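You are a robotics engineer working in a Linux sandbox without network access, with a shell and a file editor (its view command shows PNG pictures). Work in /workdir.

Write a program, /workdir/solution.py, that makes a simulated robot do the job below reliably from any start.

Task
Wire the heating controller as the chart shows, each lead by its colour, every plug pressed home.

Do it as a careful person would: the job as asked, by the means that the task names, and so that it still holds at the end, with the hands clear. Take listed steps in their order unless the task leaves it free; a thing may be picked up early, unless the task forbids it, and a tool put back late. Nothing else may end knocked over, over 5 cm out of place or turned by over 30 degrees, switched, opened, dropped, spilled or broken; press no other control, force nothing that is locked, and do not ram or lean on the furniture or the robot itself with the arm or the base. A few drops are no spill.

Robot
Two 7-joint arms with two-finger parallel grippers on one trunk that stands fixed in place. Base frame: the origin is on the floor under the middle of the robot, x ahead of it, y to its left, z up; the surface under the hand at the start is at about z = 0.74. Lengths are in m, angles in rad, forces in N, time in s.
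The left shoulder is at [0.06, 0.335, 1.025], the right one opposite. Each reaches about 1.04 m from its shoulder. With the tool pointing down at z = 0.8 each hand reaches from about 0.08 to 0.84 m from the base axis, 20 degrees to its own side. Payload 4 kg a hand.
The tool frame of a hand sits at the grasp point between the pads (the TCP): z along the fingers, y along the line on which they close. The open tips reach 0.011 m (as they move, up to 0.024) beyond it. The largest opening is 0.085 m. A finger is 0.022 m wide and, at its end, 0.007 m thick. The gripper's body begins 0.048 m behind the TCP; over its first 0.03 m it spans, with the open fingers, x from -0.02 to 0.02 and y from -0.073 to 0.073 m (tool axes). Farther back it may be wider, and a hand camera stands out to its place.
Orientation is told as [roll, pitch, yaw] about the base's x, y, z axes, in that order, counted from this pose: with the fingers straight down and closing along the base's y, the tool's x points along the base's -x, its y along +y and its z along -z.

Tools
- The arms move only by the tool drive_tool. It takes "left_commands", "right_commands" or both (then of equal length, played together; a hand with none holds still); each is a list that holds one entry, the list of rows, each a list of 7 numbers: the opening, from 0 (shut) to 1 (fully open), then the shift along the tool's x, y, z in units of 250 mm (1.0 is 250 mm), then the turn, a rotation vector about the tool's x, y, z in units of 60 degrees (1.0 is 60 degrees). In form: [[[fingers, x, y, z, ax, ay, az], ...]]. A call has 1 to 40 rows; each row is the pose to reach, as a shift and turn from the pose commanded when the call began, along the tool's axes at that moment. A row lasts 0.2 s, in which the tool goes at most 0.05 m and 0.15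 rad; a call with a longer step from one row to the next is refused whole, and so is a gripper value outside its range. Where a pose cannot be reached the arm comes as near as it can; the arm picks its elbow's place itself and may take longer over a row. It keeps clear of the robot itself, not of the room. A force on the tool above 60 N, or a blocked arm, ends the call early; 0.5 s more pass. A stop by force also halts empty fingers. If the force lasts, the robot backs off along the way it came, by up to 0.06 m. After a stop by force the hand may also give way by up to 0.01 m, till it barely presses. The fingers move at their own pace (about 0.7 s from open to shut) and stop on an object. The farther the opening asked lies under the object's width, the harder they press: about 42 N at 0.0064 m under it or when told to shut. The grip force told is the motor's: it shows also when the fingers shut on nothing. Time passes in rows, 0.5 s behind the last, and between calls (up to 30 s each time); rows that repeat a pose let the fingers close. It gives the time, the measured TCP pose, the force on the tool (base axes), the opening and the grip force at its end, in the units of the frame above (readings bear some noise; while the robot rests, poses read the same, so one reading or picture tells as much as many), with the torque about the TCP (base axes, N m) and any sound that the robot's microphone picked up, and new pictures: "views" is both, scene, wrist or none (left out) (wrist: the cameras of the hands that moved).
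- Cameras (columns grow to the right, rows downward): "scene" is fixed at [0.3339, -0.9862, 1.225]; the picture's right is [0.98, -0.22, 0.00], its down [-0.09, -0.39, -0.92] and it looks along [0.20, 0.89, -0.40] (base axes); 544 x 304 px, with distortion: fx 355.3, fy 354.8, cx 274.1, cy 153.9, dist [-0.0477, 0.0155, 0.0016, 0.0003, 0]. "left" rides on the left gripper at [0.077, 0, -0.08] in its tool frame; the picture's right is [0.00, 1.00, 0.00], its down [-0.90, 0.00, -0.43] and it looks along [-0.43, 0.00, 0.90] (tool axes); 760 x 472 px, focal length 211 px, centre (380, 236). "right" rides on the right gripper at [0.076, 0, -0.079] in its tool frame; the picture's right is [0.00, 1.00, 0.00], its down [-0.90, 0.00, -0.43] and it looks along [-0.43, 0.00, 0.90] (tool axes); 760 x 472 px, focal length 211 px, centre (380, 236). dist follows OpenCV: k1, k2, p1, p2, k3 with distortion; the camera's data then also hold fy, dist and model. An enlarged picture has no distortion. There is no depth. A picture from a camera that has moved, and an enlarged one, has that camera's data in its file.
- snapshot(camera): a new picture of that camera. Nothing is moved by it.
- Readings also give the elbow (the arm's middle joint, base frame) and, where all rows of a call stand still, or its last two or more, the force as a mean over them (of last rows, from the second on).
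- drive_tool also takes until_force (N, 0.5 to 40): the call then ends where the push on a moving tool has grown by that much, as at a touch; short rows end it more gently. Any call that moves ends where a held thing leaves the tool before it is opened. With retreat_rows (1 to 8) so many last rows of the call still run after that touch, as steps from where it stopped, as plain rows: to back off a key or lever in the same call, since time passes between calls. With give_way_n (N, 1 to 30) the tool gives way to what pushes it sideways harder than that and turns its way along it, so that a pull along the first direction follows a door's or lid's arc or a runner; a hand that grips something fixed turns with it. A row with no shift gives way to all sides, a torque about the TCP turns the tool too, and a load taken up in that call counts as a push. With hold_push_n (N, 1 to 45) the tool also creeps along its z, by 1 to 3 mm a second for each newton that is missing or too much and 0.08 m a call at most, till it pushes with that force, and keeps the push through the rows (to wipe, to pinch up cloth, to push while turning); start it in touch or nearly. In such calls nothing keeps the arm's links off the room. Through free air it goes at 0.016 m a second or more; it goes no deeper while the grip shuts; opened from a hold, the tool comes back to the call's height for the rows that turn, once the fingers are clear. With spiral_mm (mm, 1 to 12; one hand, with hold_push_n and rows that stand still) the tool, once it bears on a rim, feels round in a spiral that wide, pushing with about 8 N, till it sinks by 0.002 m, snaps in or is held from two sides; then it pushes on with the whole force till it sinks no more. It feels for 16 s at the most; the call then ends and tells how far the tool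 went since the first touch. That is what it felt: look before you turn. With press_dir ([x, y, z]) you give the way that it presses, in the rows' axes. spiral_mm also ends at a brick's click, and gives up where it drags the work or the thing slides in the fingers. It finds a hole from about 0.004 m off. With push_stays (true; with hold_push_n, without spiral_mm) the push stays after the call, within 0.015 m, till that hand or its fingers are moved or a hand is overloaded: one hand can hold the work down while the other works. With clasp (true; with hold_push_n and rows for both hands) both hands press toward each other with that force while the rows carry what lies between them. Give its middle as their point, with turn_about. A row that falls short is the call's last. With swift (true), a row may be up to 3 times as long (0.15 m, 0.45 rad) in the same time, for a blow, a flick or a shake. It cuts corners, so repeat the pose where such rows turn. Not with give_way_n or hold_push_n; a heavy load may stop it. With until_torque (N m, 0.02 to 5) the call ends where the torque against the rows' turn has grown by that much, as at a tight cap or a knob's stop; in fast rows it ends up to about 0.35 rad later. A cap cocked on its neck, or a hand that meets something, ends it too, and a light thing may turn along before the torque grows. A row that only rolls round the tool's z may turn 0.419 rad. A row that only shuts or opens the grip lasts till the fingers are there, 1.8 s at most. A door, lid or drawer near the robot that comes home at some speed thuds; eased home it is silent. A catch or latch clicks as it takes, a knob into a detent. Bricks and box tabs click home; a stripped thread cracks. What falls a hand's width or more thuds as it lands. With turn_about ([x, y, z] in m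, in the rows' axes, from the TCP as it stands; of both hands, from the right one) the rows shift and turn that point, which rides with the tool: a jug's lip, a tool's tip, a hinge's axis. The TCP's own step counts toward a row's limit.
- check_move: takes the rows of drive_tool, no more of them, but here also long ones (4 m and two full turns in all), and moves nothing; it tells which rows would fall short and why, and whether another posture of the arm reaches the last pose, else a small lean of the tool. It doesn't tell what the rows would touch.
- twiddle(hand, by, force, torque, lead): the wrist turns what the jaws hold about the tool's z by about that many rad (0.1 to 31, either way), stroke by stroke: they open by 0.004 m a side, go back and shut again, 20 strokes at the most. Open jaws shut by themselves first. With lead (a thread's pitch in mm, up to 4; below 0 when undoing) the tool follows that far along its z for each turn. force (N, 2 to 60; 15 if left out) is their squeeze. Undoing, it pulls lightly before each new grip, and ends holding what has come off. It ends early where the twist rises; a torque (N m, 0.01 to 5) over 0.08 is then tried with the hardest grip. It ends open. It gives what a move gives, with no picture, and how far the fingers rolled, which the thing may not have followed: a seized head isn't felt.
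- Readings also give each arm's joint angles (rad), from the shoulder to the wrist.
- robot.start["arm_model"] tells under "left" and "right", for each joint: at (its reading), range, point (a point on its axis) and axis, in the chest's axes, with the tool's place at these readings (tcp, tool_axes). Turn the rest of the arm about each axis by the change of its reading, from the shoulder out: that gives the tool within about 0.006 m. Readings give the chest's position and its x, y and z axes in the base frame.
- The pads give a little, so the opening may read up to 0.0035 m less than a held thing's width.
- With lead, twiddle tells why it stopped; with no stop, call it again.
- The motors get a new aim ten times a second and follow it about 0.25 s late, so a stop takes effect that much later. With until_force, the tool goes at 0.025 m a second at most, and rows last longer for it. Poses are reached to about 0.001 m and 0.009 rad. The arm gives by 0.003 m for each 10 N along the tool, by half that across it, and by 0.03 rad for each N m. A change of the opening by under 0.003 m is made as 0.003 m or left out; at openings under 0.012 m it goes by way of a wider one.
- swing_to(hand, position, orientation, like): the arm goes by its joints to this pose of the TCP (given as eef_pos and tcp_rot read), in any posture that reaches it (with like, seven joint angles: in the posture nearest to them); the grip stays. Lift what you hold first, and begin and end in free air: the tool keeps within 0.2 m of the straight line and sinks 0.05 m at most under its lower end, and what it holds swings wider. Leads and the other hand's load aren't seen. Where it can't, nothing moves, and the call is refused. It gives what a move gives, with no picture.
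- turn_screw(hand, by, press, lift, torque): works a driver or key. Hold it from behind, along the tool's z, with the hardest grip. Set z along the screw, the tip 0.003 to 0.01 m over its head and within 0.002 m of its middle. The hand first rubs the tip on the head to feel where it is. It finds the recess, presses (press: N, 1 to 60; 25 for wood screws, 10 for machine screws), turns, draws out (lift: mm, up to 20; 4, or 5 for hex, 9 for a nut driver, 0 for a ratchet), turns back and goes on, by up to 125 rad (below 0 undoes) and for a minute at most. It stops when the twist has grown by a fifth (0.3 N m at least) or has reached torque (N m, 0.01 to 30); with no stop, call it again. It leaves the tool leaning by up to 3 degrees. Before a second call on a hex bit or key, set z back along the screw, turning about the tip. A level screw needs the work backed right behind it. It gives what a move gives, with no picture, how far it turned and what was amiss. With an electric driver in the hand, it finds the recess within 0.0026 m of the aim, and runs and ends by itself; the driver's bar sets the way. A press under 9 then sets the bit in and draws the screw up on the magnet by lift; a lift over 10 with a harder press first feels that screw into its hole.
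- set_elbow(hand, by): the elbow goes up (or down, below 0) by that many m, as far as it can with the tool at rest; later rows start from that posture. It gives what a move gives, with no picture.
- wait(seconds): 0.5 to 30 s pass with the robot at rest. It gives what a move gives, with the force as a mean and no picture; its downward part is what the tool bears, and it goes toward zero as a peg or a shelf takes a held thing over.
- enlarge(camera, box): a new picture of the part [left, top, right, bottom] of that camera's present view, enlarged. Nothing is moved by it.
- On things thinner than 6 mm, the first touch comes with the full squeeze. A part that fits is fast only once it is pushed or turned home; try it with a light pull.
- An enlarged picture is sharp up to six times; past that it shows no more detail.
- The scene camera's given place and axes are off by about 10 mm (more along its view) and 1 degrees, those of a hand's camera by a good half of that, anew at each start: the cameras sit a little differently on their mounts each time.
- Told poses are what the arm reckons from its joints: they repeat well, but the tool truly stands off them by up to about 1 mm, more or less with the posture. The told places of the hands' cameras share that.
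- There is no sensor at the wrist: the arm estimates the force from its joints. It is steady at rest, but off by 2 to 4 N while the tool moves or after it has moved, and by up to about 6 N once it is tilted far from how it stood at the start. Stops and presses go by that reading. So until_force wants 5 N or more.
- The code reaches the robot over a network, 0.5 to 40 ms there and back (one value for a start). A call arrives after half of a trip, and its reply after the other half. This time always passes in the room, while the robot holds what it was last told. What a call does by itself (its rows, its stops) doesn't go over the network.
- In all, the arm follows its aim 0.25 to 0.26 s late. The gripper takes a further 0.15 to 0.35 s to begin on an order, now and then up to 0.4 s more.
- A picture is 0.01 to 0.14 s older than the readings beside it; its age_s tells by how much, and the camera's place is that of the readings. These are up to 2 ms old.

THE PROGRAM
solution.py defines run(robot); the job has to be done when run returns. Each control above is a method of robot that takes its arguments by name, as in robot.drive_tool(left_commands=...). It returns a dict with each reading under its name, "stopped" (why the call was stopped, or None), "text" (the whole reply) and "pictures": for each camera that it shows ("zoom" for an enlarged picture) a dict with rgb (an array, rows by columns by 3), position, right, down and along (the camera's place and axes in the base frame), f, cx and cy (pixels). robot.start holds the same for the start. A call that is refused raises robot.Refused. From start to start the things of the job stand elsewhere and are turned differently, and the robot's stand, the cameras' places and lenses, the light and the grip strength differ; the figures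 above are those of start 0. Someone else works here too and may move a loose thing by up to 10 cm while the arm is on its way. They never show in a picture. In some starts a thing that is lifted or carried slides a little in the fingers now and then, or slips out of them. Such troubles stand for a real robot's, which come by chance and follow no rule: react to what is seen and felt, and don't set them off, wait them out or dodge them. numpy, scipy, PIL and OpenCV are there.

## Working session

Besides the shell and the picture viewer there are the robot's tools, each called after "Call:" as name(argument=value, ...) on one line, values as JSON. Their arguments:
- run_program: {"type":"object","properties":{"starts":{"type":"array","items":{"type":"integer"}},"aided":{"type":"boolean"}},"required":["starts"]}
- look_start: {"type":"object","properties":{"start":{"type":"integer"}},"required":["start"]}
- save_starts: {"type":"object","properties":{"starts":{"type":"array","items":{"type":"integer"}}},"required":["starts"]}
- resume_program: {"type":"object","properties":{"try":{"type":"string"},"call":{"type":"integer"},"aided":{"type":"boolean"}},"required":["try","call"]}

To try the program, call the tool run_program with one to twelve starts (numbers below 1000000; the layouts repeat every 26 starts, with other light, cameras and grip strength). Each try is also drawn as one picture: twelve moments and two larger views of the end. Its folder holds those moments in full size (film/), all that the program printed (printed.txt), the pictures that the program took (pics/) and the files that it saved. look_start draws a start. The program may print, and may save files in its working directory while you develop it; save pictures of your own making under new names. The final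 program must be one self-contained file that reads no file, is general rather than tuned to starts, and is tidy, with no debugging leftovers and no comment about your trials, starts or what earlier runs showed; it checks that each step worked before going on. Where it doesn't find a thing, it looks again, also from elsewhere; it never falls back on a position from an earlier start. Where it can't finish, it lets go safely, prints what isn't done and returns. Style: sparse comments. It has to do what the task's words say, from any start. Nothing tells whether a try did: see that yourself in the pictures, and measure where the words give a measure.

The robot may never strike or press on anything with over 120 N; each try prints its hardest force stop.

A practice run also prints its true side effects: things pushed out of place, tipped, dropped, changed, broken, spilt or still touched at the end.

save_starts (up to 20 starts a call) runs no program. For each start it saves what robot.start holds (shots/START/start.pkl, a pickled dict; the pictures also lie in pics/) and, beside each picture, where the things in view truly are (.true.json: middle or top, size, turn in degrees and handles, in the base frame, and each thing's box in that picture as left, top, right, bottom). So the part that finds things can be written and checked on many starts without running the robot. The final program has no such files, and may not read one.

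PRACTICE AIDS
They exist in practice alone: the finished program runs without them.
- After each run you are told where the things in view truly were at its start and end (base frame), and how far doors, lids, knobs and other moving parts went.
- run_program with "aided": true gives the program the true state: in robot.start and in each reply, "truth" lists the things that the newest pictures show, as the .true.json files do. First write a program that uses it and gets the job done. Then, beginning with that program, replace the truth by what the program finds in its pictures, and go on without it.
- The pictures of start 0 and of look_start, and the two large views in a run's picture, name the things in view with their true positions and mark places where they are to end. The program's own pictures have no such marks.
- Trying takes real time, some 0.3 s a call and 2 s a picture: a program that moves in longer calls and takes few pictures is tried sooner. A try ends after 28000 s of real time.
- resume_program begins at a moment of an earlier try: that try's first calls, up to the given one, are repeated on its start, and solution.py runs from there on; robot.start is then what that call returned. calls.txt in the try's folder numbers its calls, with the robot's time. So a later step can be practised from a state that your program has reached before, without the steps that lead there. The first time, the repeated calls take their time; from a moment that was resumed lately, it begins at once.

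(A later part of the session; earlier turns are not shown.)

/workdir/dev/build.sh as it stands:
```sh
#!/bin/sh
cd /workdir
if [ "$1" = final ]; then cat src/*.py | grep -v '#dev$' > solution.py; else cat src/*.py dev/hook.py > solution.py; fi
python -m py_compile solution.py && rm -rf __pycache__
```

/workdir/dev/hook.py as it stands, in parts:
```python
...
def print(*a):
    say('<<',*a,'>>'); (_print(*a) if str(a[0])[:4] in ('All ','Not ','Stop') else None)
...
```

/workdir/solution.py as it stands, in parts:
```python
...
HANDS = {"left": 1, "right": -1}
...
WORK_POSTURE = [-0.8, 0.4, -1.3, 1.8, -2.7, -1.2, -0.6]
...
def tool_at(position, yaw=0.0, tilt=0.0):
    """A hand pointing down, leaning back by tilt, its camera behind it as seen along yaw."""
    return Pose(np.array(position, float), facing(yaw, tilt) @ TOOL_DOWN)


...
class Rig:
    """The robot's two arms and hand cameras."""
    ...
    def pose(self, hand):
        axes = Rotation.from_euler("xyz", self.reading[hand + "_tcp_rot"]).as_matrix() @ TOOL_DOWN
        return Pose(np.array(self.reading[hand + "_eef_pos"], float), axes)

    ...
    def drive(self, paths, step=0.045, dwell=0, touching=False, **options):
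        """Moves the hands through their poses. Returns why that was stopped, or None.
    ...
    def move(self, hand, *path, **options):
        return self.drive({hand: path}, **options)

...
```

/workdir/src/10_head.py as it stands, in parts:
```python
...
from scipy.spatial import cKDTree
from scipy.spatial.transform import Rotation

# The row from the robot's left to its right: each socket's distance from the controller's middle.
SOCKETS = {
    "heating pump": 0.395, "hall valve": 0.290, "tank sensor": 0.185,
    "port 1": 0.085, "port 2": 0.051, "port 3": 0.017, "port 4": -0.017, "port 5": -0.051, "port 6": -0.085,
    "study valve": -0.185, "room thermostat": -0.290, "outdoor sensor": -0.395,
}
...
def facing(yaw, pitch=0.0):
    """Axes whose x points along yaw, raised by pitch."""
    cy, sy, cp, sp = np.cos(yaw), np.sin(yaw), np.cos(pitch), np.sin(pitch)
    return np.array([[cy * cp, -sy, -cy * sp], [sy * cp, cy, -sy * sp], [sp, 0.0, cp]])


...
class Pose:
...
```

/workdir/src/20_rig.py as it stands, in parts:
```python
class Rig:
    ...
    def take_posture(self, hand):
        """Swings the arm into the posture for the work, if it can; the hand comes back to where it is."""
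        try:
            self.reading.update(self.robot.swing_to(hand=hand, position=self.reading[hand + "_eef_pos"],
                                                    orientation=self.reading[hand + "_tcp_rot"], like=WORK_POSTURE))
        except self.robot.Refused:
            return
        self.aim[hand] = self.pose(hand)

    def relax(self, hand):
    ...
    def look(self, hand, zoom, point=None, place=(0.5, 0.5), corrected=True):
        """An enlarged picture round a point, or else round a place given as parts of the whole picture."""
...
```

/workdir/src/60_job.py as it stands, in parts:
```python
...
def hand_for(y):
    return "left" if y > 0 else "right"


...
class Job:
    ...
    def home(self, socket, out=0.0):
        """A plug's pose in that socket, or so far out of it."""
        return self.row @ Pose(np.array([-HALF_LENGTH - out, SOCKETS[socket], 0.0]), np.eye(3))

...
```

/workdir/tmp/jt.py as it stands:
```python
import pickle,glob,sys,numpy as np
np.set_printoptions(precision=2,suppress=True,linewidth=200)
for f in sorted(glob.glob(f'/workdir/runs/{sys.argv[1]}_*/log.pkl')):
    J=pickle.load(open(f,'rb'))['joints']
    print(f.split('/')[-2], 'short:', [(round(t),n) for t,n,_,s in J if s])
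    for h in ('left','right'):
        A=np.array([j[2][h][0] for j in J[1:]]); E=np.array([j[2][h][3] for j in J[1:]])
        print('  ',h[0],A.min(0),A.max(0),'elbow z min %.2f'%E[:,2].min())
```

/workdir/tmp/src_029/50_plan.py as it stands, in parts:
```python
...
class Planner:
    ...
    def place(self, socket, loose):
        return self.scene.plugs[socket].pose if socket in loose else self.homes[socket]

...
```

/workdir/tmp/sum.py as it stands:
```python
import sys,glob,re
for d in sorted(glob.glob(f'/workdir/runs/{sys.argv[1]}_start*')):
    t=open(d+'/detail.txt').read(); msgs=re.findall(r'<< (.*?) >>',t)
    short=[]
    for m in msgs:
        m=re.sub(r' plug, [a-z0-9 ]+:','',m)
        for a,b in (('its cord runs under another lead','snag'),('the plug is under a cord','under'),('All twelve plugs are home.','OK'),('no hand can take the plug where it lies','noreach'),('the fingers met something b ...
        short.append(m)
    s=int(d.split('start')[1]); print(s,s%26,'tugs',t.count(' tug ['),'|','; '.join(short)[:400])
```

```bash
cd /workdir; python tmp/sum.py 036; python tmp/jt.py 036 | cut -c1-140; for s in 700004 5875; do grep -a "inspect" runs/036_start$s/detail.txt | cut -c1-330; done; dev/build.sh final; cp solution.py tmp/solution_037.py; grep -n "dev\b\|say(\|NOTE\|LOG" solution.py; awk 'length>120' solution.py; python -m pyflakes solution.py 2>&1 | head
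```

```text
17 17 tugs 4 | green snag; yellow noreach; red snag; green snag; OK
18 18 tugs 0 | again {'port 5': 1.3}; OK
5551 13 tugs 4 | yellow under; tug stopped [3. 3. 1.] [-0.019  0.015  0.03 ]; yellow under; yellow snag; yellow snag; again {'tank sensor': 0.7}; OK
5605 15 tugs 2 | red snag; white snag; again {'hall valve': 1.1}; OK
5875 25 tugs 0 | again {'outdoor sensor': 1.1, 'room thermostat': 1.1}; OK
700004 6 tugs 3 | green snag; blue snag; green under; OK
700030 6 tugs 3 | green snag; blue snag; green snag; again {'hall valve': 1.8, 'heating pump': 1.9}; blue the plug does not go home; again {'hall valve': 1.4, 'port 1': 1.1, 'tank sensor': 0.7}; OK
700039 15 tugs 2 | white snag; red snag; OK
036_start17 short: []
   l [-1.31  0.3  -1.43  0.92 -2.77 -1.53 -2.58] [ 0.73  1.11 -0.38  2.13 -1.44 -0.36 -0.01] elbow z min 1.21
   r [-1.25  0.3  -1.26  0.71 -2.88 -1.52 -1.84] [ 0.44  1.06 -0.45  2.23 -1.66 -0.21  0.22] elbow z min 1.23
036_start18 short: []
   l [-1.26  0.31 -1.18  0.69 -2.8  -1.55 -2.  ] [ 0.59  1.18 -0.43  2.19 -1.75 -0.3   0.02] elbow z min 1.19
   r [-1.26  0.31 -1.27  1.16 -2.78 -1.46 -2.07] [ 0.33  1.08 -0.37  2.29 -1.02 -0.35 -0.03] elbow z min 1.23
036_start5551 short: []
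   l [-1.32  0.31 -1.46  1.   -2.73 -1.5  -2.38] [ 0.38  1.05 -0.37  2.31 -1.58 -0.44  0.08] elbow z min 1.24
   r [-1.23  0.31 -1.16  1.12 -2.81 -1.4  -2.53] [ 0.79  1.01 -0.23  2.23 -1.28 -0.13  0.16] elbow z min 1.25
036_start5605 short: []
   l [-1.24  0.3  -1.13  0.58 -2.8  -1.61 -2.02] [ 0.31  1.18 -0.36  2.12 -1.62 -0.35  0.12] elbow z min 1.19
   r [-1.24  0.31 -1.19  0.16 -2.75 -1.78 -2.21] [ 0.58  1.35 -0.42  2.12 -1.73 -0.5   0.06] elbow z min 1.12
036_start5875 short: []
   l [-1.25  0.3  -1.17  0.69 -2.8  -1.55 -2.02] [ 0.58  1.18 -0.4   2.13 -1.76 -0.41  0.06] elbow z min 1.19
   r [-1.38  0.3  -1.45  1.16 -2.69 -1.5  -2.16] [ 0.54  1.1  -0.53  2.29 -1.02 -0.34  0.14] elbow z min 1.22
036_start700004 short: []
   l [-1.26  0.3  -1.19  0.56 -2.84 -1.6  -2.01] [ 0.43  1.18 -0.33  2.13 -1.61 -0.38  0.15] elbow z min 1.19
   r [-1.26  0.3  -1.2   0.16 -2.81 -1.77 -1.87] [ 0.34  1.25 -0.46  2.12 -1.74 -0.45  0.05] elbow z min 1.16
036_start700030 short: []
   l [-1.23  0.31 -1.2   0.55 -2.85 -1.61 -1.98] [ 0.51  1.18 -0.39  2.12 -1.65 -0.37  0.2 ] elbow z min 1.19
   r [-1.25  0.3  -1.18  0.19 -2.76 -1.76 -1.87] [ 0.34  1.24 -0.46  2.13 -1.76 -0.41  0.08] elbow z min 1.17
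036_start700039 short: []
   l [-1.2   0.3  -1.08  0.56 -2.81 -1.61 -1.94] [ 0.31  1.17 -0.31  2.12 -1.64 -0.35  0.12] elbow z min 1.19
   r [-1.33  0.23 -1.5   0.18  0.15  0.2   1.15] [0.97 1.4  0.45 2.15 1.35 1.75 3.06] elbow z min 1.10
inspect hve 0.9/0.52 hmp 0.8/0.53 oor -0.2/0.75 rat -0.2/0.54 p 1 0.5/0.49 p 2 0.7/0.51 p 3 0.6/0.51 p 4 0.4/0.65 p 5 0.4/0.48 p 6 0.5/0.70 sve 0.3/0.50 tor 0.8/0.48 << All twelve plugs are home. >> 
inspect hve 0.9/0.48 hmp 0.9/0.52 oor -0.9/0.71 rat -0.9/0.56 p 1 0.3/0.48 p 2 0.3/0.48 p 3 0.3/0.50 p 4 0.4/0.62 p 5 0.3/0.47 p 6 0.4/0.67 sve 0.2/0.50 tor -0.0/0.48 << again {'outdoor sensor': 1.1, 'room thermostat': 1.1} >> 0.6/1N 0.4/21N - 0.2/1N -0.2/21N - 
inspect hve 1.0/0.47 hmp 0.9/0.51 oor -0.6/0.69 rat -0.6/0.55 p 1 0.4/0.47 p 2 0.5/0.48 p 3 0.3/0.50 p 4 0.4/0.62 p 5 0.4/0.48 p 6 0.4/0.69 sve 0.1/0.49 tor 0.1/0.47 << All twelve plugs are home. >> 
python3.13: No module named pyflakes
```

```bash
cd /workdir; cut -c1-300 runs/036_start700030/detail.txt; echo; head -5 runs/036_start700039/calls.txt; python - <<'EOF'
import pickle,numpy as np,glob
np.set_printoptions(precision=4,suppress=True)
for f in sorted(glob.glob('runs/036_*/log.pkl')):
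    L=pickle.load(open(f,'rb')); p,R=L['row']; print(f,p,np.degrees(np.arctan2(R[1,0],R[0,0])).round(3),len(L['sight']))
L=pickle.load(open('runs/036_start700030/log.pkl','rb'))
for e in L['log']:
    if e['by']=='inspect' and e['note'].get('socket','')!='x':
        T=[t for t in (e['truth'] or []) if 'plug' in str(t.get('name',''))] if isinstance(e['truth'],list) else e['truth']
        last=T
print(str(last)[:600])
EOF
```

```text
40 study v (0.1/3.6) r 15 a0 c2 w15.1 [0.0 0.7 0 0.59] 5.1/8N -1.7/17N snap 
76 port 4 (0.1/3.4) l 15 a0 c2 w15.1 [-0.7 1.7 1 0.53] 5.1/10N -0.1/22N snap 
109 room th (0.0/3.4) r 15 a0 c2 w15.1 [-1.1 1.7 0 0.56] 4.5/12N -0.6/23N snap 
146 tank se (0.1/3.5) l 15 a0 c2 w14.8 [-0.2 0.2 1 0.50] 4.6/10N -0.3/21N snap 
180 port 5 (0.0/3.4) l 15 a0 c2 w15.1 [-0.1 0.6 1 0.50] 4.5/9N -1.1/19N snap 
213 port 2 (1.7/3.1) {'white': 67} << green plug, port 2: its cord runs under another lead >> tug [-0.114 -0.019] [-0.039  0.145] w3.5 
242 heating (0.1/2.5) l 15 a0 c2 w15.1 [0.1 0.6 1 0.57] 5.5/11N 0.4/24N snap 
275 port 1 (1.1/2.8) l 15 a0 c2 w15.1 [-0.1 0.4 1 0.55] 4.9/8N -0.7/19N snap 
307 hall va (0.2/2.5) l 15 a0 c2 w14.8 [0.2 0.2 0 0.54] 5.7/10N 0.4/23N snap 
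343 outdoor (0.1/2.3) r 15 a0 c2 w15.1 [0.4 0.3 0 0.74] 3.4/6N -2.4/19N snap 
374 port 6 (0.2/2.4) r 15 a0 c2 w15.1 [2.1 0.8 0 0.70] 4.2/9N -1.5/20N snap 
409 port 3 (1.0/2.2) {'red': -8} << blue plug, port 3: its cord runs under another lead >> tug [-0.051  0.002] [-0.077  0.021] w2.9 
433 port 2 (1.1/1.1) {'yellow': -25} << green plug, port 2: its cord runs under another lead >> tug [-0.045  0.004] [-0.077 -0.021] w2.9 
457 port 3 (0.0/0.0) l 15 a0 c2 w14.8 [0.1 0.1 -0 0.54] 5.1/8N -0.2/19N snap 
496 port 2 (0.0/0.0) l 15 a0 c2 w14.8 [1.1 0.5 0 0.52] 5.4/10N 0.7/24N snap 
inspect hve -1.8/0.48 hmp -1.9/0.52 oor 2.1/0.75 rat 1.7/0.61 p 1 -0.6/0.46 p 2 -0.3/0.49 p 3 -0.4/0.47 p 4 0.5/0.70 p 5 0.5/0.52 p 6 0.7/0.72 sve 0.8/0.52 tor -0.5/0.45 << again {'hall valve': 1.8, 'heating pump': 1.9} >> 2.7/2N 2.7/25N 2.9/24N 1.8/23N - << blue plug, hall valve: the plug does not 
inspect hve -1.4/0.48 hmp -1.3/0.52 oor 2.0/0.74 rat 1.6/0.60 p 1 -1.1/0.46 p 2 -0.4/0.49 p 3 -0.5/0.47 p 4 0.4/0.69 p 5 0.6/0.53 p 6 0.7/0.69 sve 0.7/0.52 tor -0.7/0.45 << again {'hall valve': 1.4, 'port 1': 1.1, 'tank sensor': 0.7} >> 1.5/4N 1.4/26N - 1.4/2N 0.9/22N - 0.8/1N 0.4/23N - 
inspect hve -1.3/0.46 hmp -1.3/0.52 oor 2.1/0.76 rat 1.7/0.59 p 1 -0.3/0.45 p 2 -0.3/0.48 p 3 -0.3/0.47 p 4 0.6/0.70 p 5 0.7/0.53 p 6 1.0/0.68 sve 0.9/0.53 tor -0.4/0.45 << All twelve plugs are home. >> 

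1 2.1 s drive_tool
2 12.9 s swing_to
3 15.1 s drive_tool
4 15.1 s enlarge
5 15.2 s enlarge
runs/036_start17/log.pkl [0.6745 0.0508 0.7744] 0.119 12
runs/036_start18/log.pkl [ 0.6245 -0.1508  0.7743] -0.049 12
runs/036_start5551/log.pkl [ 0.624  -0.0511  0.774 ] -0.155 12
runs/036_start5605/log.pkl [0.7245 0.0494 0.7754] -0.099 12
runs/036_start5875/log.pkl [ 0.6241 -0.1504  0.7733] 0.17 12
runs/036_start700004/log.pkl [0.7254 0.0504 0.7738] 0.003 12
runs/036_start700030/log.pkl [0.7258 0.0485 0.7751] -0.269 12
runs/036_start700039/log.pkl [0.7253 0.0508 0.7741] 0.056 12
[{'name': 'red lead plug', 'centre': [0.711, 0.445, 0.774], 'size': [0.015, 0.015, 0.048], 'yaw': -90.0, 'tilt': 90, 'foot_top_z': [0.766, 0.782]}, {'name': 'red lead plug', 'centre': [0.711, 0.135, 0.774], 'size': [0.015, 0.015, 0.048], 'yaw': -90.0, 'tilt': 90, 'foot_top_z': [0.766, 0.782]}, {'name': 'blue lead plug', 'centre': [0.711, 0.34, 0.774], 'size': [0.015, 0.015, 0.048], 'yaw': -90.0, 'tilt': 90, 'foot_top_z': [0.766, 0.782]}, {'name': 'blue lead plug', 'centre': [0.711, 0.067, 0.774], 'size': [0.015, 0.015, 0.048], 'yaw': -90.0, 'tilt': 89, 'foot_top_z': [0.766, 0.782]}, {'name': '
```

```bash
cd /workdir; dev/build.sh final; cat >> solution.py <<'EOF'

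def run(robot):
    rig=Rig(robot)
    rig.drive({hand: [tool_at([0.42, 0.3 * sign, 1.0])] for hand, sign in HANDS.items()}, dwell=1)
    for hand in HANDS:
      for p in ([0.42,0.3,1.0],[0.45,0.4,1.05],[0.5,0.3,1.08]):
        rig.move(hand,tool_at(np.array(p)*[1,HANDS[hand],1]),dwell=1)
        before=np.round(rig.reading[hand+'_joint angles'],2).tolist(); t=rig.reading['time']
        try:
            rig.reading.update(robot.swing_to(hand=hand, position=rig.reading[hand + "_eef_pos"], orientation=rig.reading[hand + "_tcp_rot"], like=WORK_POSTURE))
            print(hand,before,np.round(rig.reading[hand+'_joint angles'],1).tolist(),round(rig.reading['time']-t),rig.reading['stopped']); rig.aim[hand]=rig.pose(hand)
        except robot.Refused as e: print(hand,before,'refused',e)
EOF
```

```text
(no output)
```

Call:
run_program(starts=[700039], aided=true)

```text
start 700039: the program ran to its end; ended at 37 s after 13 calls; force stops 0; side effects: none; picture: runs/037_start700039/film.png
truly, at the start (base frame, m): red lead middle [0.423, 0.215, 0.743]; red lead plug middle [0.539, 0.288, 0.747], turned -75.0 degrees; red lead plug middle [0.56, 0.21, 0.747], turned -75.0 degrees; blue lead middle [0.509, 0.486, 0.743]; blue lead plug middle [0.647, 0.482, 0.747], turned -109.0 degrees; blue lead plug middle [0.621, 0.406, 0.747], turned -109.0 degrees; yellow lead middle [0.533, 0.195, 0.743]; yellow lead plug middle [0.661, 0.244, 0.747], turned -86.0 degrees; yellow lead plug middle [0.666, 0.164, 0.747], turned -86.0 degrees; green lead middle [0.548, -0.237, 0.743]; green lead plug middle [0.632, -0.128, 0.747], turned -61.0 degrees; green lead plug middle [0.671, -0.199, 0.747], turned -61.0 degrees; white lead middle [0.471, 0.053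, 0.743]; white lead plug middle [0.606, 0.031, 0.747], turned -116.0 degrees; white lead plug middle [0.571, -0.041, 0.747], turned -116.0 degrees; black lead middle [0.467, -0.271, 0.743]
truly, at the end (base frame, m): red lead middle [0.423, 0.215, 0.743]; red lead plug middle [0.539, 0.288, 0.747], turned -75.0 degrees; red lead plug middle [0.56, 0.21, 0.747], turned -75.0 degrees; blue lead middle [0.509, 0.486, 0.743]; blue lead plug middle [0.647, 0.482, 0.747], turned -109.0 degrees; blue lead plug middle [0.621, 0.406, 0.747], turned -109.0 degrees; yellow lead middle [0.533, 0.195, 0.743]; yellow lead plug middle [0.661, 0.244, 0.747], turned -86.0 degrees; yellow lead plug middle [0.666, 0.164, 0.747], turned -86.0 degrees; green lead middle [0.548, -0.237, 0.743]; green lead plug middle [0.632, -0.128, 0.747], turned -61.0 degrees; green lead plug middle [0.671, -0.199, 0.747], turned -61.0 degrees; white lead middle [0.471, 0.053, 0.743]; white lead plug middle [0.606, 0.031, 0.747], turned -116.0 degrees; white lead plug middle [0.571, -0.041, 0.747], turned -116.0 degrees; black lead middle [0.467, -0.271, 0.743]
left [0.65, 0.2, 0.69, 1.83, -0.14, 1.16, -3.06] [-0.8, 0.4, -1.3, 1.8, -2.7, -1.2, -0.6] 10 None
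left [-1.0, 0.48, -1.25, 1.57, -2.68, -1.42, -0.28] [-1.0, 0.5, -1.3, 1.6, -2.7, -1.4, -0.3] 1 None
left [-0.6, 0.53, -1.15, 1.35, -2.66, -1.56, -0.5] [-0.6, 0.5, -1.2, 1.4, -2.7, -1.6, -0.5] 1 None
right [0.08, 0.18, -0.0, 1.82, 0.0, 1.14, 3.06] [-0.8, 0.4, -1.2, 1.8, -2.7, -1.2, -0.5] 14 None
right [-1.0, 0.48, -1.26, 1.57, -2.69, -1.43, -0.29] [-1.1, 0.7, -1.5, 1.6, -2.5, -1.6, -0.5] 1 None
right [-0.66, 0.66, -1.41, 1.35, -2.49, -1.65, -0.65] [-0.7, 0.6, -1.4, 1.3, -2.5, -1.6, -0.6] 1 None
```

```bash
cd /workdir; cp tmp/solution_029.py solution.py; cat > tmp/slope.py <<'EOF'
import glob,re,pickle,numpy as np
from scipy.stats import theilslopes
S={'hmp':.395,'hve':.29,'tor':.185,'p 1':.085,'p 2':.051,'p 3':.017,'p 4':-.017,'p 5':-.051,'p 6':-.085,'sve':-.185,'rat':-.29,'oor':-.395}
def outs(d):
    o={}
    for sg in (1,-1):
        seen={k:v for k,v in d.items() if S[k]*sg>0}
        u=np.clip(np.median([*seen.values(),0]),0,1.5)
        o.update({k:u-v for k,v in seen.items()})
    return o
n=a=b=0; E=[]
for f in sorted(glob.glob('/workdir/runs/0[2-9]*/detail.txt')):
    lines=[l for l in open(f,errors='ignore') if l.startswith('inspect')]
    if not lines: continue
    try: p,R=pickle.load(open(f.replace('detail.txt','log.pkl'),'rb'))['row']
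    except Exception: continue
    l=lines[0].split('<<')[0]
    d={k:float(x) for k,x,s in re.findall(r'(\w\w\w|p \d) (-?[\d.]+)/([\d.-]+)',l) if float(s)>0.3 and k in S}
    if len(d)<8: continue
    sl=np.clip(theilslopes(list(d.values()),[S[k] for k in d])[0],-6,6)
    yaw=np.degrees(np.arctan2(R[1,0],R[0,0])); E.append((yaw,yaw-np.degrees(sl/1000)))
    o1={k:round(float(v),1) for k,v in outs(d).items() if v>0.7}; o2={k:round(float(v),1) for k,v in outs({k:v-sl*S[k] for k,v in d.items()}).items() if v>0.7}
    n+=1;a+=len(o1);b+=len(o2)
    if o1 or o2: print(f.split('/')[-2],o1,o2)
E=np.array(E); print(n,a,b,'yaw err rms/max',E.std(0),np.abs(E).max(0))
EOF
python tmp/slope.py; sed -n 130,160p src/60_job.py
```

```text
021_start2004 {} {'rat': 0.7}
021_start2006 {'hmp': 1.4, 'p 3': 2.6} {'hmp': 0.8, 'p 3': 2.6}
021_start2012 {'rat': 0.8} {}
025_start2006 {'p 1': 3.0} {'p 1': 2.9}
025_start2015 {'tor': 0.8} {'tor': 0.9}
025_start2018 {'p 3': 1.1} {'p 3': 1.1}
027_start2044 {'p 3': 1.4} {'p 3': 1.2}
031_start5551 {'tor': 1.0} {'tor': 1.1}
031_start5875 {'oor': 1.0, 'rat': 1.0} {}
036_start18 {'p 5': 1.3} {'p 5': 1.2}
036_start5551 {} {'tor': 0.8}
036_start5605 {'hve': 1.1} {}
036_start5875 {'oor': 1.1, 'rat': 1.1} {'oor': 0.7, 'rat': 0.9}
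036_start700030 {'hve': 1.8, 'hmp': 1.9} {}
51 16 12 yaw err rms/max [0.09815591 0.05509065] [0.26907148 0.1197467 ]
                    scene.add_seen(socket, plugs[socket])
                # A faint plug that keeps giving trouble may be no more than a crossing of cords.
                doubted = socket in plugs and plugs[socket].quality < 0.45 and self.failures[socket] % 4 == 2
                if (doubted or socket not in known) and other in known:
                    scene.add_unseen(socket, known[other])
        return scene

    def inspect(self):
        """Looks at each plug in its socket. Returns those that may not be home, with how far they seem out."""
        rig = self.rig
        guesses = np.array([[x, y, 0, 0, 0] for x in np.arange(-9, 2.1, 0.5) for y in (-0.7, 0, 0.7)])
        depths = {hand: {} for hand in HANDS}
        for side, inner in ((0.34, False), (0.125, True)):
            self.hover_both(-0.01, side, 0.146)
            for socket in sorted(self.seated):
                if (abs(SOCKETS[socket]) < 0.24) == inner:
                    NOTE.update(socket=socket)  #dev
                    hand = hand_for(SOCKETS[socket])
                    view = rig.look(hand, 6, self.home(socket, 0.006).p)
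                    fit = EdgeFit(view, COLOUR_AT[socket], self.home(socket), HALF_LENGTH)
                    _, offsets, score = fit.best(guesses, np.array([3.0, 0.5, 0.15, 1.5, 0.7]))
                    say("%s %.1f/%.2f" % (socket[:1] + socket[-2:], offsets[0], score))  #dev
                    if score > 0.3:
                        depths[hand][socket] = 0.001 * offsets[0]
        doubtful = dict.fromkeys(self.seated.difference(*depths.values()), 0.0)
        for seen in depths.values():
            # A camera's own error shifts all the plugs that it sees alike.
            usual = np.clip(np.median([*seen.values(), 0.0]), 0, 0.0015)
            outs = {socket: usual - depth for socket, depth in seen.items()}
            doubtful.update({socket: min(out, 0.009) for socket, out in outs.items()
                             if out > (0.0015 if socket in self.felt_home else 0.0007)})
```

```bash
cd /workdir; python - <<'EOF'
def sub(path, old, new):
    s=open(path).read(); assert s.count(old)==1,(path,old,s.count(old)); open(path,'w').write(s.replace(old,new))
sub('src/10_head.py','''from scipy.spatial.transform import Rotation
''','''from scipy.spatial.transform import Rotation
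from scipy.stats import theilslopes
''')
sub('src/20_rig.py','''        """Swings the arm into the posture for the work, if it can; the hand comes back to where it is."""
        try:
            self.reading.update(self.robot.swing_to(hand=hand, position=self.reading[hand + "_eef_pos"],
                                                    orientation=self.reading[hand + "_tcp_rot"], like=WORK_POSTURE))
        except self.robot.Refused:
            return
        self.aim[hand] = self.pose(hand)
''','''        """Swings the arm into the posture for the work; where that is refused, it is tried from another place."""
        for x, y, z in ((0.42, 0.3, 1.0), (0.45, 0.4, 1.05), (0.45, 0.2, 1.05)):
            self.move(hand, tool_at([x, y * HANDS[hand], z]), dwell=1)
            try:
                reply = self.robot.swing_to(hand=hand, position=self.reading[hand + "_eef_pos"],
                                            orientation=self.reading[hand + "_tcp_rot"], like=WORK_POSTURE)
            except self.robot.Refused:
                continue
            self.reading.update(reply)
            self.aim[hand] = self.pose(hand)
            return
''')
J='src/60_job.py'
sub(J,'''        depths = {hand: {} for hand in HANDS}
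''','''        depths = {}
''')
sub(J,'''                    hand = hand_for(SOCKETS[socket])
                    view = rig.look(hand, 6, self.home(socket, 0.006).p)
''','''                    view = rig.look(hand_for(SOCKETS[socket]), 6, self.home(socket, 0.006).p)
''')
sub(J,'''                        depths[hand][socket] = 0.001 * offsets[0]
        doubtful = dict.fromkeys(self.seated.difference(*depths.values()), 0.0)
        for seen in depths.values():
''','''                        depths[socket] = 0.001 * offsets[0]
        slope = 0.0
        if len(depths) >= 8:
            # So many seated plugs show the row's heading better than the empty sockets did.
            slope = np.clip(theilslopes([*depths.values()], [*map(SOCKETS.get, depths)])[0], -0.006, 0.006)
            self.row = self.row @ Pose(np.zeros(3), facing(-slope))
        doubtful = dict.fromkeys(self.seated.difference(depths), 0.0)
        for hand in HANDS:
            seen = {socket: depth - slope * SOCKETS[socket] for socket, depth in depths.items()
                    if hand_for(SOCKETS[socket]) == hand}
''')
EOF
sed -n 137,172p src/60_job.py; dev/build.sh
```

```text
    def inspect(self):
        """Looks at each plug in its socket. Returns those that may not be home, with how far they seem out."""
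        rig = self.rig
        guesses = np.array([[x, y, 0, 0, 0] for x in np.arange(-9, 2.1, 0.5) for y in (-0.7, 0, 0.7)])
        depths = {}
        for side, inner in ((0.34, False), (0.125, True)):
            self.hover_both(-0.01, side, 0.146)
            for socket in sorted(self.seated):
                if (abs(SOCKETS[socket]) < 0.24) == inner:
                    NOTE.update(socket=socket)  #dev
                    view = rig.look(hand_for(SOCKETS[socket]), 6, self.home(socket, 0.006).p)
                    fit = EdgeFit(view, COLOUR_AT[socket], self.home(socket), HALF_LENGTH)
                    _, offsets, score = fit.best(guesses, np.array([3.0, 0.5, 0.15, 1.5, 0.7]))
                    say("%s %.1f/%.2f" % (socket[:1] + socket[-2:], offsets[0], score))  #dev
                    if score > 0.3:
                        depths[socket] = 0.001 * offsets[0]
        slope = 0.0
        if len(depths) >= 8:
            # So many seated plugs show the row's heading better than the empty sockets did.
            slope = np.clip(theilslopes([*depths.values()], [*map(SOCKETS.get, depths)])[0], -0.006, 0.006)
            self.row = self.row @ Pose(np.zeros(3), facing(-slope))
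        doubtful = dict.fromkeys(self.seated.difference(depths), 0.0)
        for hand in HANDS:
            seen = {socket: depth - slope * SOCKETS[socket] for socket, depth in depths.items()
                    if hand_for(SOCKETS[socket]) == hand}
            # A camera's own error shifts all the plugs that it sees alike.
            usual = np.clip(np.median([*seen.values(), 0.0]), 0, 0.0015)
            outs = {socket: usual - depth for socket, depth in seen.items()}
            doubtful.update({socket: min(out, 0.009) for socket, out in outs.items()
                             if out > (0.0015 if socket in self.felt_home else 0.0007)})
        return doubtful

    # Picking

    def choose_grasp(self, plug, socket):
        middle = (plug.pose.p[1] + self.home(socket).p[1]) / 2
```

Call:
run_program(starts=[700030,5875,700039,5605], aided=true)

```text
start 700030: the program ran to its end; ended at 538 s after 340 calls; force stops 0; side effects: none; picture: runs/038_start700030/film.png
truly, at the start (base frame, m): red lead middle [0.53, 0.283, 0.743]; red lead plug middle [0.653, 0.343, 0.747], turned -81.0 degrees; red lead plug middle [0.665, 0.263, 0.747], turned -81.0 degrees; blue lead middle [0.421, 0.47, 0.743]; blue lead plug middle [0.558, 0.465, 0.747], turned -109.0 degrees; blue lead plug middle [0.532, 0.389, 0.747], turned -109.0 degrees; yellow lead middle [0.476, 0.173, 0.743]; yellow lead plug middle [0.611, 0.148, 0.747], turned -117.0 degrees; yellow lead plug middle [0.574, 0.077, 0.747], turned -117.0 degrees; green lead middle [0.491, -0.071, 0.743]; green lead plug middle [0.618, -0.124, 0.747], turned -129.0 degrees; green lead plug middle [0.567, -0.186, 0.747], turned -129.0 degrees; white lead middle [0.511, 0.047,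 0.743]; white lead plug middle [0.65, 0.018, 0.747], turned -126.0 degrees; white lead plug middle [0.602, -0.046, 0.747], turned -126.0 degrees; black lead middle [0.42, -0.278, 0.743]
truly, at the end (base frame, m): red lead middle [0.604, 0.292, 0.756]; red lead plug middle [0.711, 0.444, 0.774], turned -88.0 degrees; red lead plug middle [0.71, 0.136, 0.774], turned -93.0 degrees; blue lead middle [0.597, 0.206, 0.756]; blue lead plug middle [0.711, 0.34, 0.774], turned -90.0 degrees; blue lead plug middle [0.711, 0.067, 0.774], turned -90.0 degrees; yellow lead middle [0.591, 0.113, 0.754]; yellow lead plug middle [0.711, 0.235, 0.774], turned -90.0 degrees; yellow lead plug middle [0.711, -0.001, 0.774], turned -90.0 degrees; green lead middle [0.592, -0.014, 0.756]; green lead plug middle [0.711, 0.101, 0.774], turned -90.0 degrees; green lead plug middle [0.711, -0.135, 0.774], turned -91.0 degrees; white lead middle [0.597, -0.105, 0.755]; white lead plug middle [0.711, 0.033, 0.774], turned -90.0 degrees; white lead plug middle [0.711, -0.24, 0.774], turned -91.0 degrees; black lead middle [0.605, -0.19, 0.757]
All twelve plugs are home.

start 5875: the program ran to its end; ended at 462 s after 292 calls; force stops 0; side effects: none; picture: runs/038_start5875/film.png
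truly, at the start (base frame, m): red lead middle [0.384, 0.146, 0.743]; red lead plug middle [0.519, 0.126, 0.747], turned -115.0 degrees; red lead plug middle [0.485, 0.054, 0.747], turned -115.0 degrees; blue lead middle [0.395, 0.306, 0.743]; blue lead plug middle [0.532, 0.302, 0.747], turned -109.0 degrees; blue lead plug middle [0.506, 0.226, 0.747], turned -109.0 degrees; yellow lead middle [0.4, -0.133, 0.743]; yellow lead plug middle [0.517, -0.061, 0.747], turned -75.0 degrees; yellow lead plug middle [0.537, -0.139, 0.747], turned -76.0 degrees; green lead middle [0.329, -0.319, 0.744]; green lead plug middle [0.464, -0.289, 0.748], turned -93.0 degrees; green lead plug middle [0.455, -0.372, 0.747], turned -93.0 degrees; white lead middle [0.409, -0.299, 0.743]; white lead plug middle [0.503, -0.201, 0.747], turned -61.0 degrees; white lead plug middle [0.544, -0.27, 0.747], turned -61.0 degrees; black lead middle [0.305, -0.474, 0.742]
truly, at the end (base frame, m): red lead middle [0.505, 0.089, 0.756]; red lead plug middle [0.611, 0.245, 0.774], turned -90.0 degrees; red lead plug middle [0.611, -0.065, 0.774], turned -90.0 degrees; blue lead middle [0.538, -0.001, 0.762]; blue lead plug middle [0.611, 0.14, 0.774], turned -89.0 degrees; blue lead plug middle [0.611, -0.133, 0.774], turned -90.0 degrees; yellow lead middle [0.491, -0.086, 0.753]; yellow lead plug middle [0.611, 0.035, 0.774], turned -90.0 degrees; yellow lead plug middle [0.61, -0.201, 0.773], turned -90.0 degrees; green lead middle [0.491, -0.224, 0.755]; green lead plug middle [0.611, -0.099, 0.774], turned -90.0 degrees; green lead plug middle [0.611, -0.335, 0.774], turned -90.0 degrees; white lead middle [0.498, -0.302, 0.754]; white lead plug middle [0.611, -0.167, 0.774], turned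 -90.0 degrees; white lead plug middle [0.611, -0.44, 0.774], turned -90.0 degrees; black lead middle [0.505, -0.39, 0.756]
All twelve plugs are home.

start 700039: the program ran to its end; ended at 520 s after 325 calls; force stops 0; side effects: none; picture: runs/038_start700039/film.png
truly, at the start (base frame, m): red lead middle [0.423, 0.215, 0.743]; red lead plug middle [0.539, 0.288, 0.747], turned -75.0 degrees; red lead plug middle [0.56, 0.21, 0.747], turned -75.0 degrees; blue lead middle [0.509, 0.486, 0.743]; blue lead plug middle [0.647, 0.482, 0.747], turned -109.0 degrees; blue lead plug middle [0.621, 0.406, 0.747], turned -109.0 degrees; yellow lead middle [0.533, 0.195, 0.743]; yellow lead plug middle [0.661, 0.244, 0.747], turned -86.0 degrees; yellow lead plug middle [0.666, 0.164, 0.747], turned -86.0 degrees; green lead middle [0.548, -0.237, 0.743]; green lead plug middle [0.632, -0.128, 0.747], turned -61.0 degrees; green lead plug middle [0.671, -0.199, 0.747], turned -61.0 degrees; white lead middle [0.471, 0.053, 0.743]; white lead plug middle [0.606, 0.031, 0.747], turned -116.0 degrees; white lead plug middle [0.571, -0.041, 0.747], turned -116.0 degrees; black lead middle [0.467, -0.271, 0.743]
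truly, at the end (base frame, m): red lead middle [0.606, 0.289, 0.754]; red lead plug middle [0.711, 0.445, 0.774], turned -90.0 degrees; red lead plug middle [0.711, 0.135, 0.774], turned -90.0 degrees; blue lead middle [0.63, 0.206, 0.766]; blue lead plug middle [0.711, 0.34, 0.774], turned -89.0 degrees; blue lead plug middle [0.711, 0.067, 0.774], turned -90.0 degrees; yellow lead middle [0.591, 0.114, 0.755]; yellow lead plug middle [0.711, 0.235, 0.774], turned -90.0 degrees; yellow lead plug middle [0.711, -0.001, 0.774], turned -90.0 degrees; green lead middle [0.594, -0.027, 0.755]; green lead plug middle [0.711, 0.101, 0.774], turned -90.0 degrees; green lead plug middle [0.711, -0.135, 0.774], turned -90.0 degrees; white lead middle [0.598, -0.1, 0.756]; white lead plug middle [0.711, 0.033, 0.774], turned -90.0 degrees; white lead plug middle [0.711, -0.24, 0.774], turned -90.0 degrees; black lead middle [0.605, -0.191, 0.756]
All twelve plugs are home.

start 5605: the program ran to its end; ended at 566 s after 372 calls; force stops 0; side effects: none; picture: runs/038_start5605/film.png
truly, at the start (base frame, m): red lead middle [0.423, 0.215, 0.743]; red lead plug middle [0.539, 0.288, 0.747], turned -75.0 degrees; red lead plug middle [0.56, 0.21, 0.747], turned -75.0 degrees; blue lead middle [0.509, 0.486, 0.743]; blue lead plug middle [0.647, 0.482, 0.747], turned -109.0 degrees; blue lead plug middle [0.621, 0.406, 0.747], turned -109.0 degrees; yellow lead middle [0.533, 0.195, 0.743]; yellow lead plug middle [0.661, 0.244, 0.747], turned -86.0 degrees; yellow lead plug middle [0.666, 0.164, 0.747], turned -86.0 degrees; green lead middle [0.548, -0.237, 0.743]; green lead plug middle [0.632, -0.128, 0.747], turned -61.0 degrees; green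 lead plug middle [0.671, -0.199, 0.747], turned -61.0 degrees; white lead middle [0.471, 0.053, 0.743]; white lead plug middle [0.606, 0.031, 0.747], turned -116.0 degrees; white lead plug middle [0.571, -0.041, 0.747], turned -116.0 degrees; black lead middle [0.467, -0.271, 0.743]
truly, at the end (base frame, m): red lead middle [0.606, 0.289, 0.754]; red lead plug middle [0.711, 0.445, 0.774], turned -90.0 degrees; red lead plug middle [0.711, 0.135, 0.774], turned -90.0 degrees; blue lead middle [0.631, 0.206, 0.766]; blue lead plug middle [0.711, 0.34, 0.774], turned -90.0 degrees; blue lead plug middle [0.711, 0.067, 0.774], turned -90.0 degrees; yellow lead middle [0.591, 0.113, 0.754]; yellow lead plug middle [0.711, 0.235, 0.774], turned -89.0 degrees; yellow lead plug middle [0.711, -0.001, 0.774], turned -90.0 degrees; green lead middle [0.594, -0.027, 0.755]; green lead plug middle [0.711, 0.101, 0.774], turned -89.0 degrees; green lead plug middle [0.711, -0.135, 0.774], turned -91.0 degrees; white lead middle [0.598, -0.1, 0.756]; white lead plug middle [0.711, 0.033, 0.774], turned -90.0 degrees; white lead plug middle [0.711, -0.24, 0.774], turned -90.0 degrees; black lead middle [0.605, -0.19, 0.757]
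All twelve plugs are home.
```

```bash
cd /workdir; r=$(ls runs | tail -1 | cut -c1-3); python tmp/sum.py $r; python tmp/jt.py $r | cut -c1-140; for d in runs/${r}_*; do grep -a "inspect" $d/detail.txt | cut -c1-300; done; dev/build.sh final; cp solution.py tmp/solution_039.py; grep -n "dev\b\|say(\|NOTE\|LOG" solution.py; awk 'length>120' solution.py
```

```text
5605 15 tugs 2 | red snag; white snag; again {'port 1': 0.9, 'port 2': 0.9, 'port 3': 0.8}; OK
5875 25 tugs 0 | OK
700030 6 tugs 3 | green snag; blue snag; green under; OK
700039 15 tugs 2 | white snag; red under; OK
038_start5605 short: []
   l [-1.23 -0.75 -1.25  0.56 -2.75 -1.62 -1.98] [2.2  1.18 1.42 2.12 0.75 1.47 2.22] elbow z min 1.19
   r [-1.24  0.24 -1.13  0.16 -2.79 -1.77 -2.29] [ 0.59  1.36 -0.43  2.12  0.17  1.16  2.88] elbow z min 1.12
038_start5875 short: []
   l [-1.25  0.24 -1.25  0.7  -2.8  -1.54 -2.03] [ 0.58  1.19 -0.4   2.12  0.16  1.16  2.89] elbow z min 1.19
   r [-1.39  0.31 -1.5   1.16 -2.59 -1.5  -2.18] [ 0.54  1.1  -0.55  2.29  0.62  1.35  2.38] elbow z min 1.22
038_start700030 short: []
   l [-1.21 -0.84 -1.23  0.54 -2.79 -1.62 -1.9 ] [2.23 1.17 1.34 2.12 0.81 1.56 2.12] elbow z min 1.19
   r [-1.25  0.23 -1.16  0.16 -2.83 -1.77 -1.86] [ 0.34  1.25 -0.45  2.12  0.15  1.16  2.9 ] elbow z min 1.16
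038_start700039 short: []
   l [-1.2   0.2  -1.25  0.58 -2.87 -1.59 -3.06] [ 0.64  1.18  0.68  2.12 -0.13  1.15  0.11] elbow z min 1.19
   r [-1.23  0.18 -1.15  0.06 -2.78 -1.82 -2.23] [ 0.61  1.37 -0.01  2.12  0.    1.15  3.06] elbow z min 1.11
inspect hve -1.2/0.50 hmp -1.0/0.52 oor 0.7/0.71 rat 0.6/0.58 p 1 -1.1/0.48 p 2 -1.0/0.51 p 3 -0.9/0.49 p 4 0.5/0.68 p 5 0.4/0.51 p 6 0.6/0.69 sve 0.5/0.51 tor -1.0/0.48 << again {'port 1': 0.9, 'port 2': 0.9, 'port 3': 0.8} >> 0.8/3N 0.7/24N - 1.6/4N 1.5/25N 1.7/23N 1.1/26N - 1.1/2N 1.1/23N - 
inspect hve -0.1/0.49 hmp 0.3/0.52 oor -0.3/0.70 rat -0.0/0.58 p 1 -0.7/0.47 p 2 -0.9/0.51 p 3 -1.1/0.49 p 4 0.2/0.68 p 5 0.1/0.51 p 6 0.2/0.69 sve -0.4/0.52 tor -0.5/0.49 << All twelve plugs are home. >> 
inspect hve 0.5/0.47 hmp 0.5/0.52 oor -1.2/0.71 rat -1.0/0.55 p 1 -0.1/0.48 p 2 -0.0/0.46 p 3 -0.3/0.50 p 4 0.1/0.58 p 5 -0.8/0.49 p 6 -0.0/0.68 sve -0.1/0.51 tor -0.2/0.48 << All twelve plugs are home. >> 
inspect hve -1.2/0.48 hmp -1.4/0.49 oor 2.0/0.76 rat 1.7/0.62 p 1 -0.5/0.47 p 2 -0.1/0.48 p 3 -0.1/0.48 p 4 0.5/0.69 p 5 0.5/0.53 p 6 0.7/0.70 sve 0.8/0.51 tor -0.2/0.47 << All twelve plugs are home. >> 
inspect hve 0.4/0.49 hmp 0.6/0.53 oor 0.4/0.73 rat 0.4/0.56 p 1 0.2/0.48 p 2 0.2/0.52 p 3 0.2/0.49 p 4 0.6/0.64 p 5 0.6/0.50 p 6 0.8/0.65 sve 0.6/0.49 tor 0.3/0.50 << All twelve plugs are home. >> 
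```

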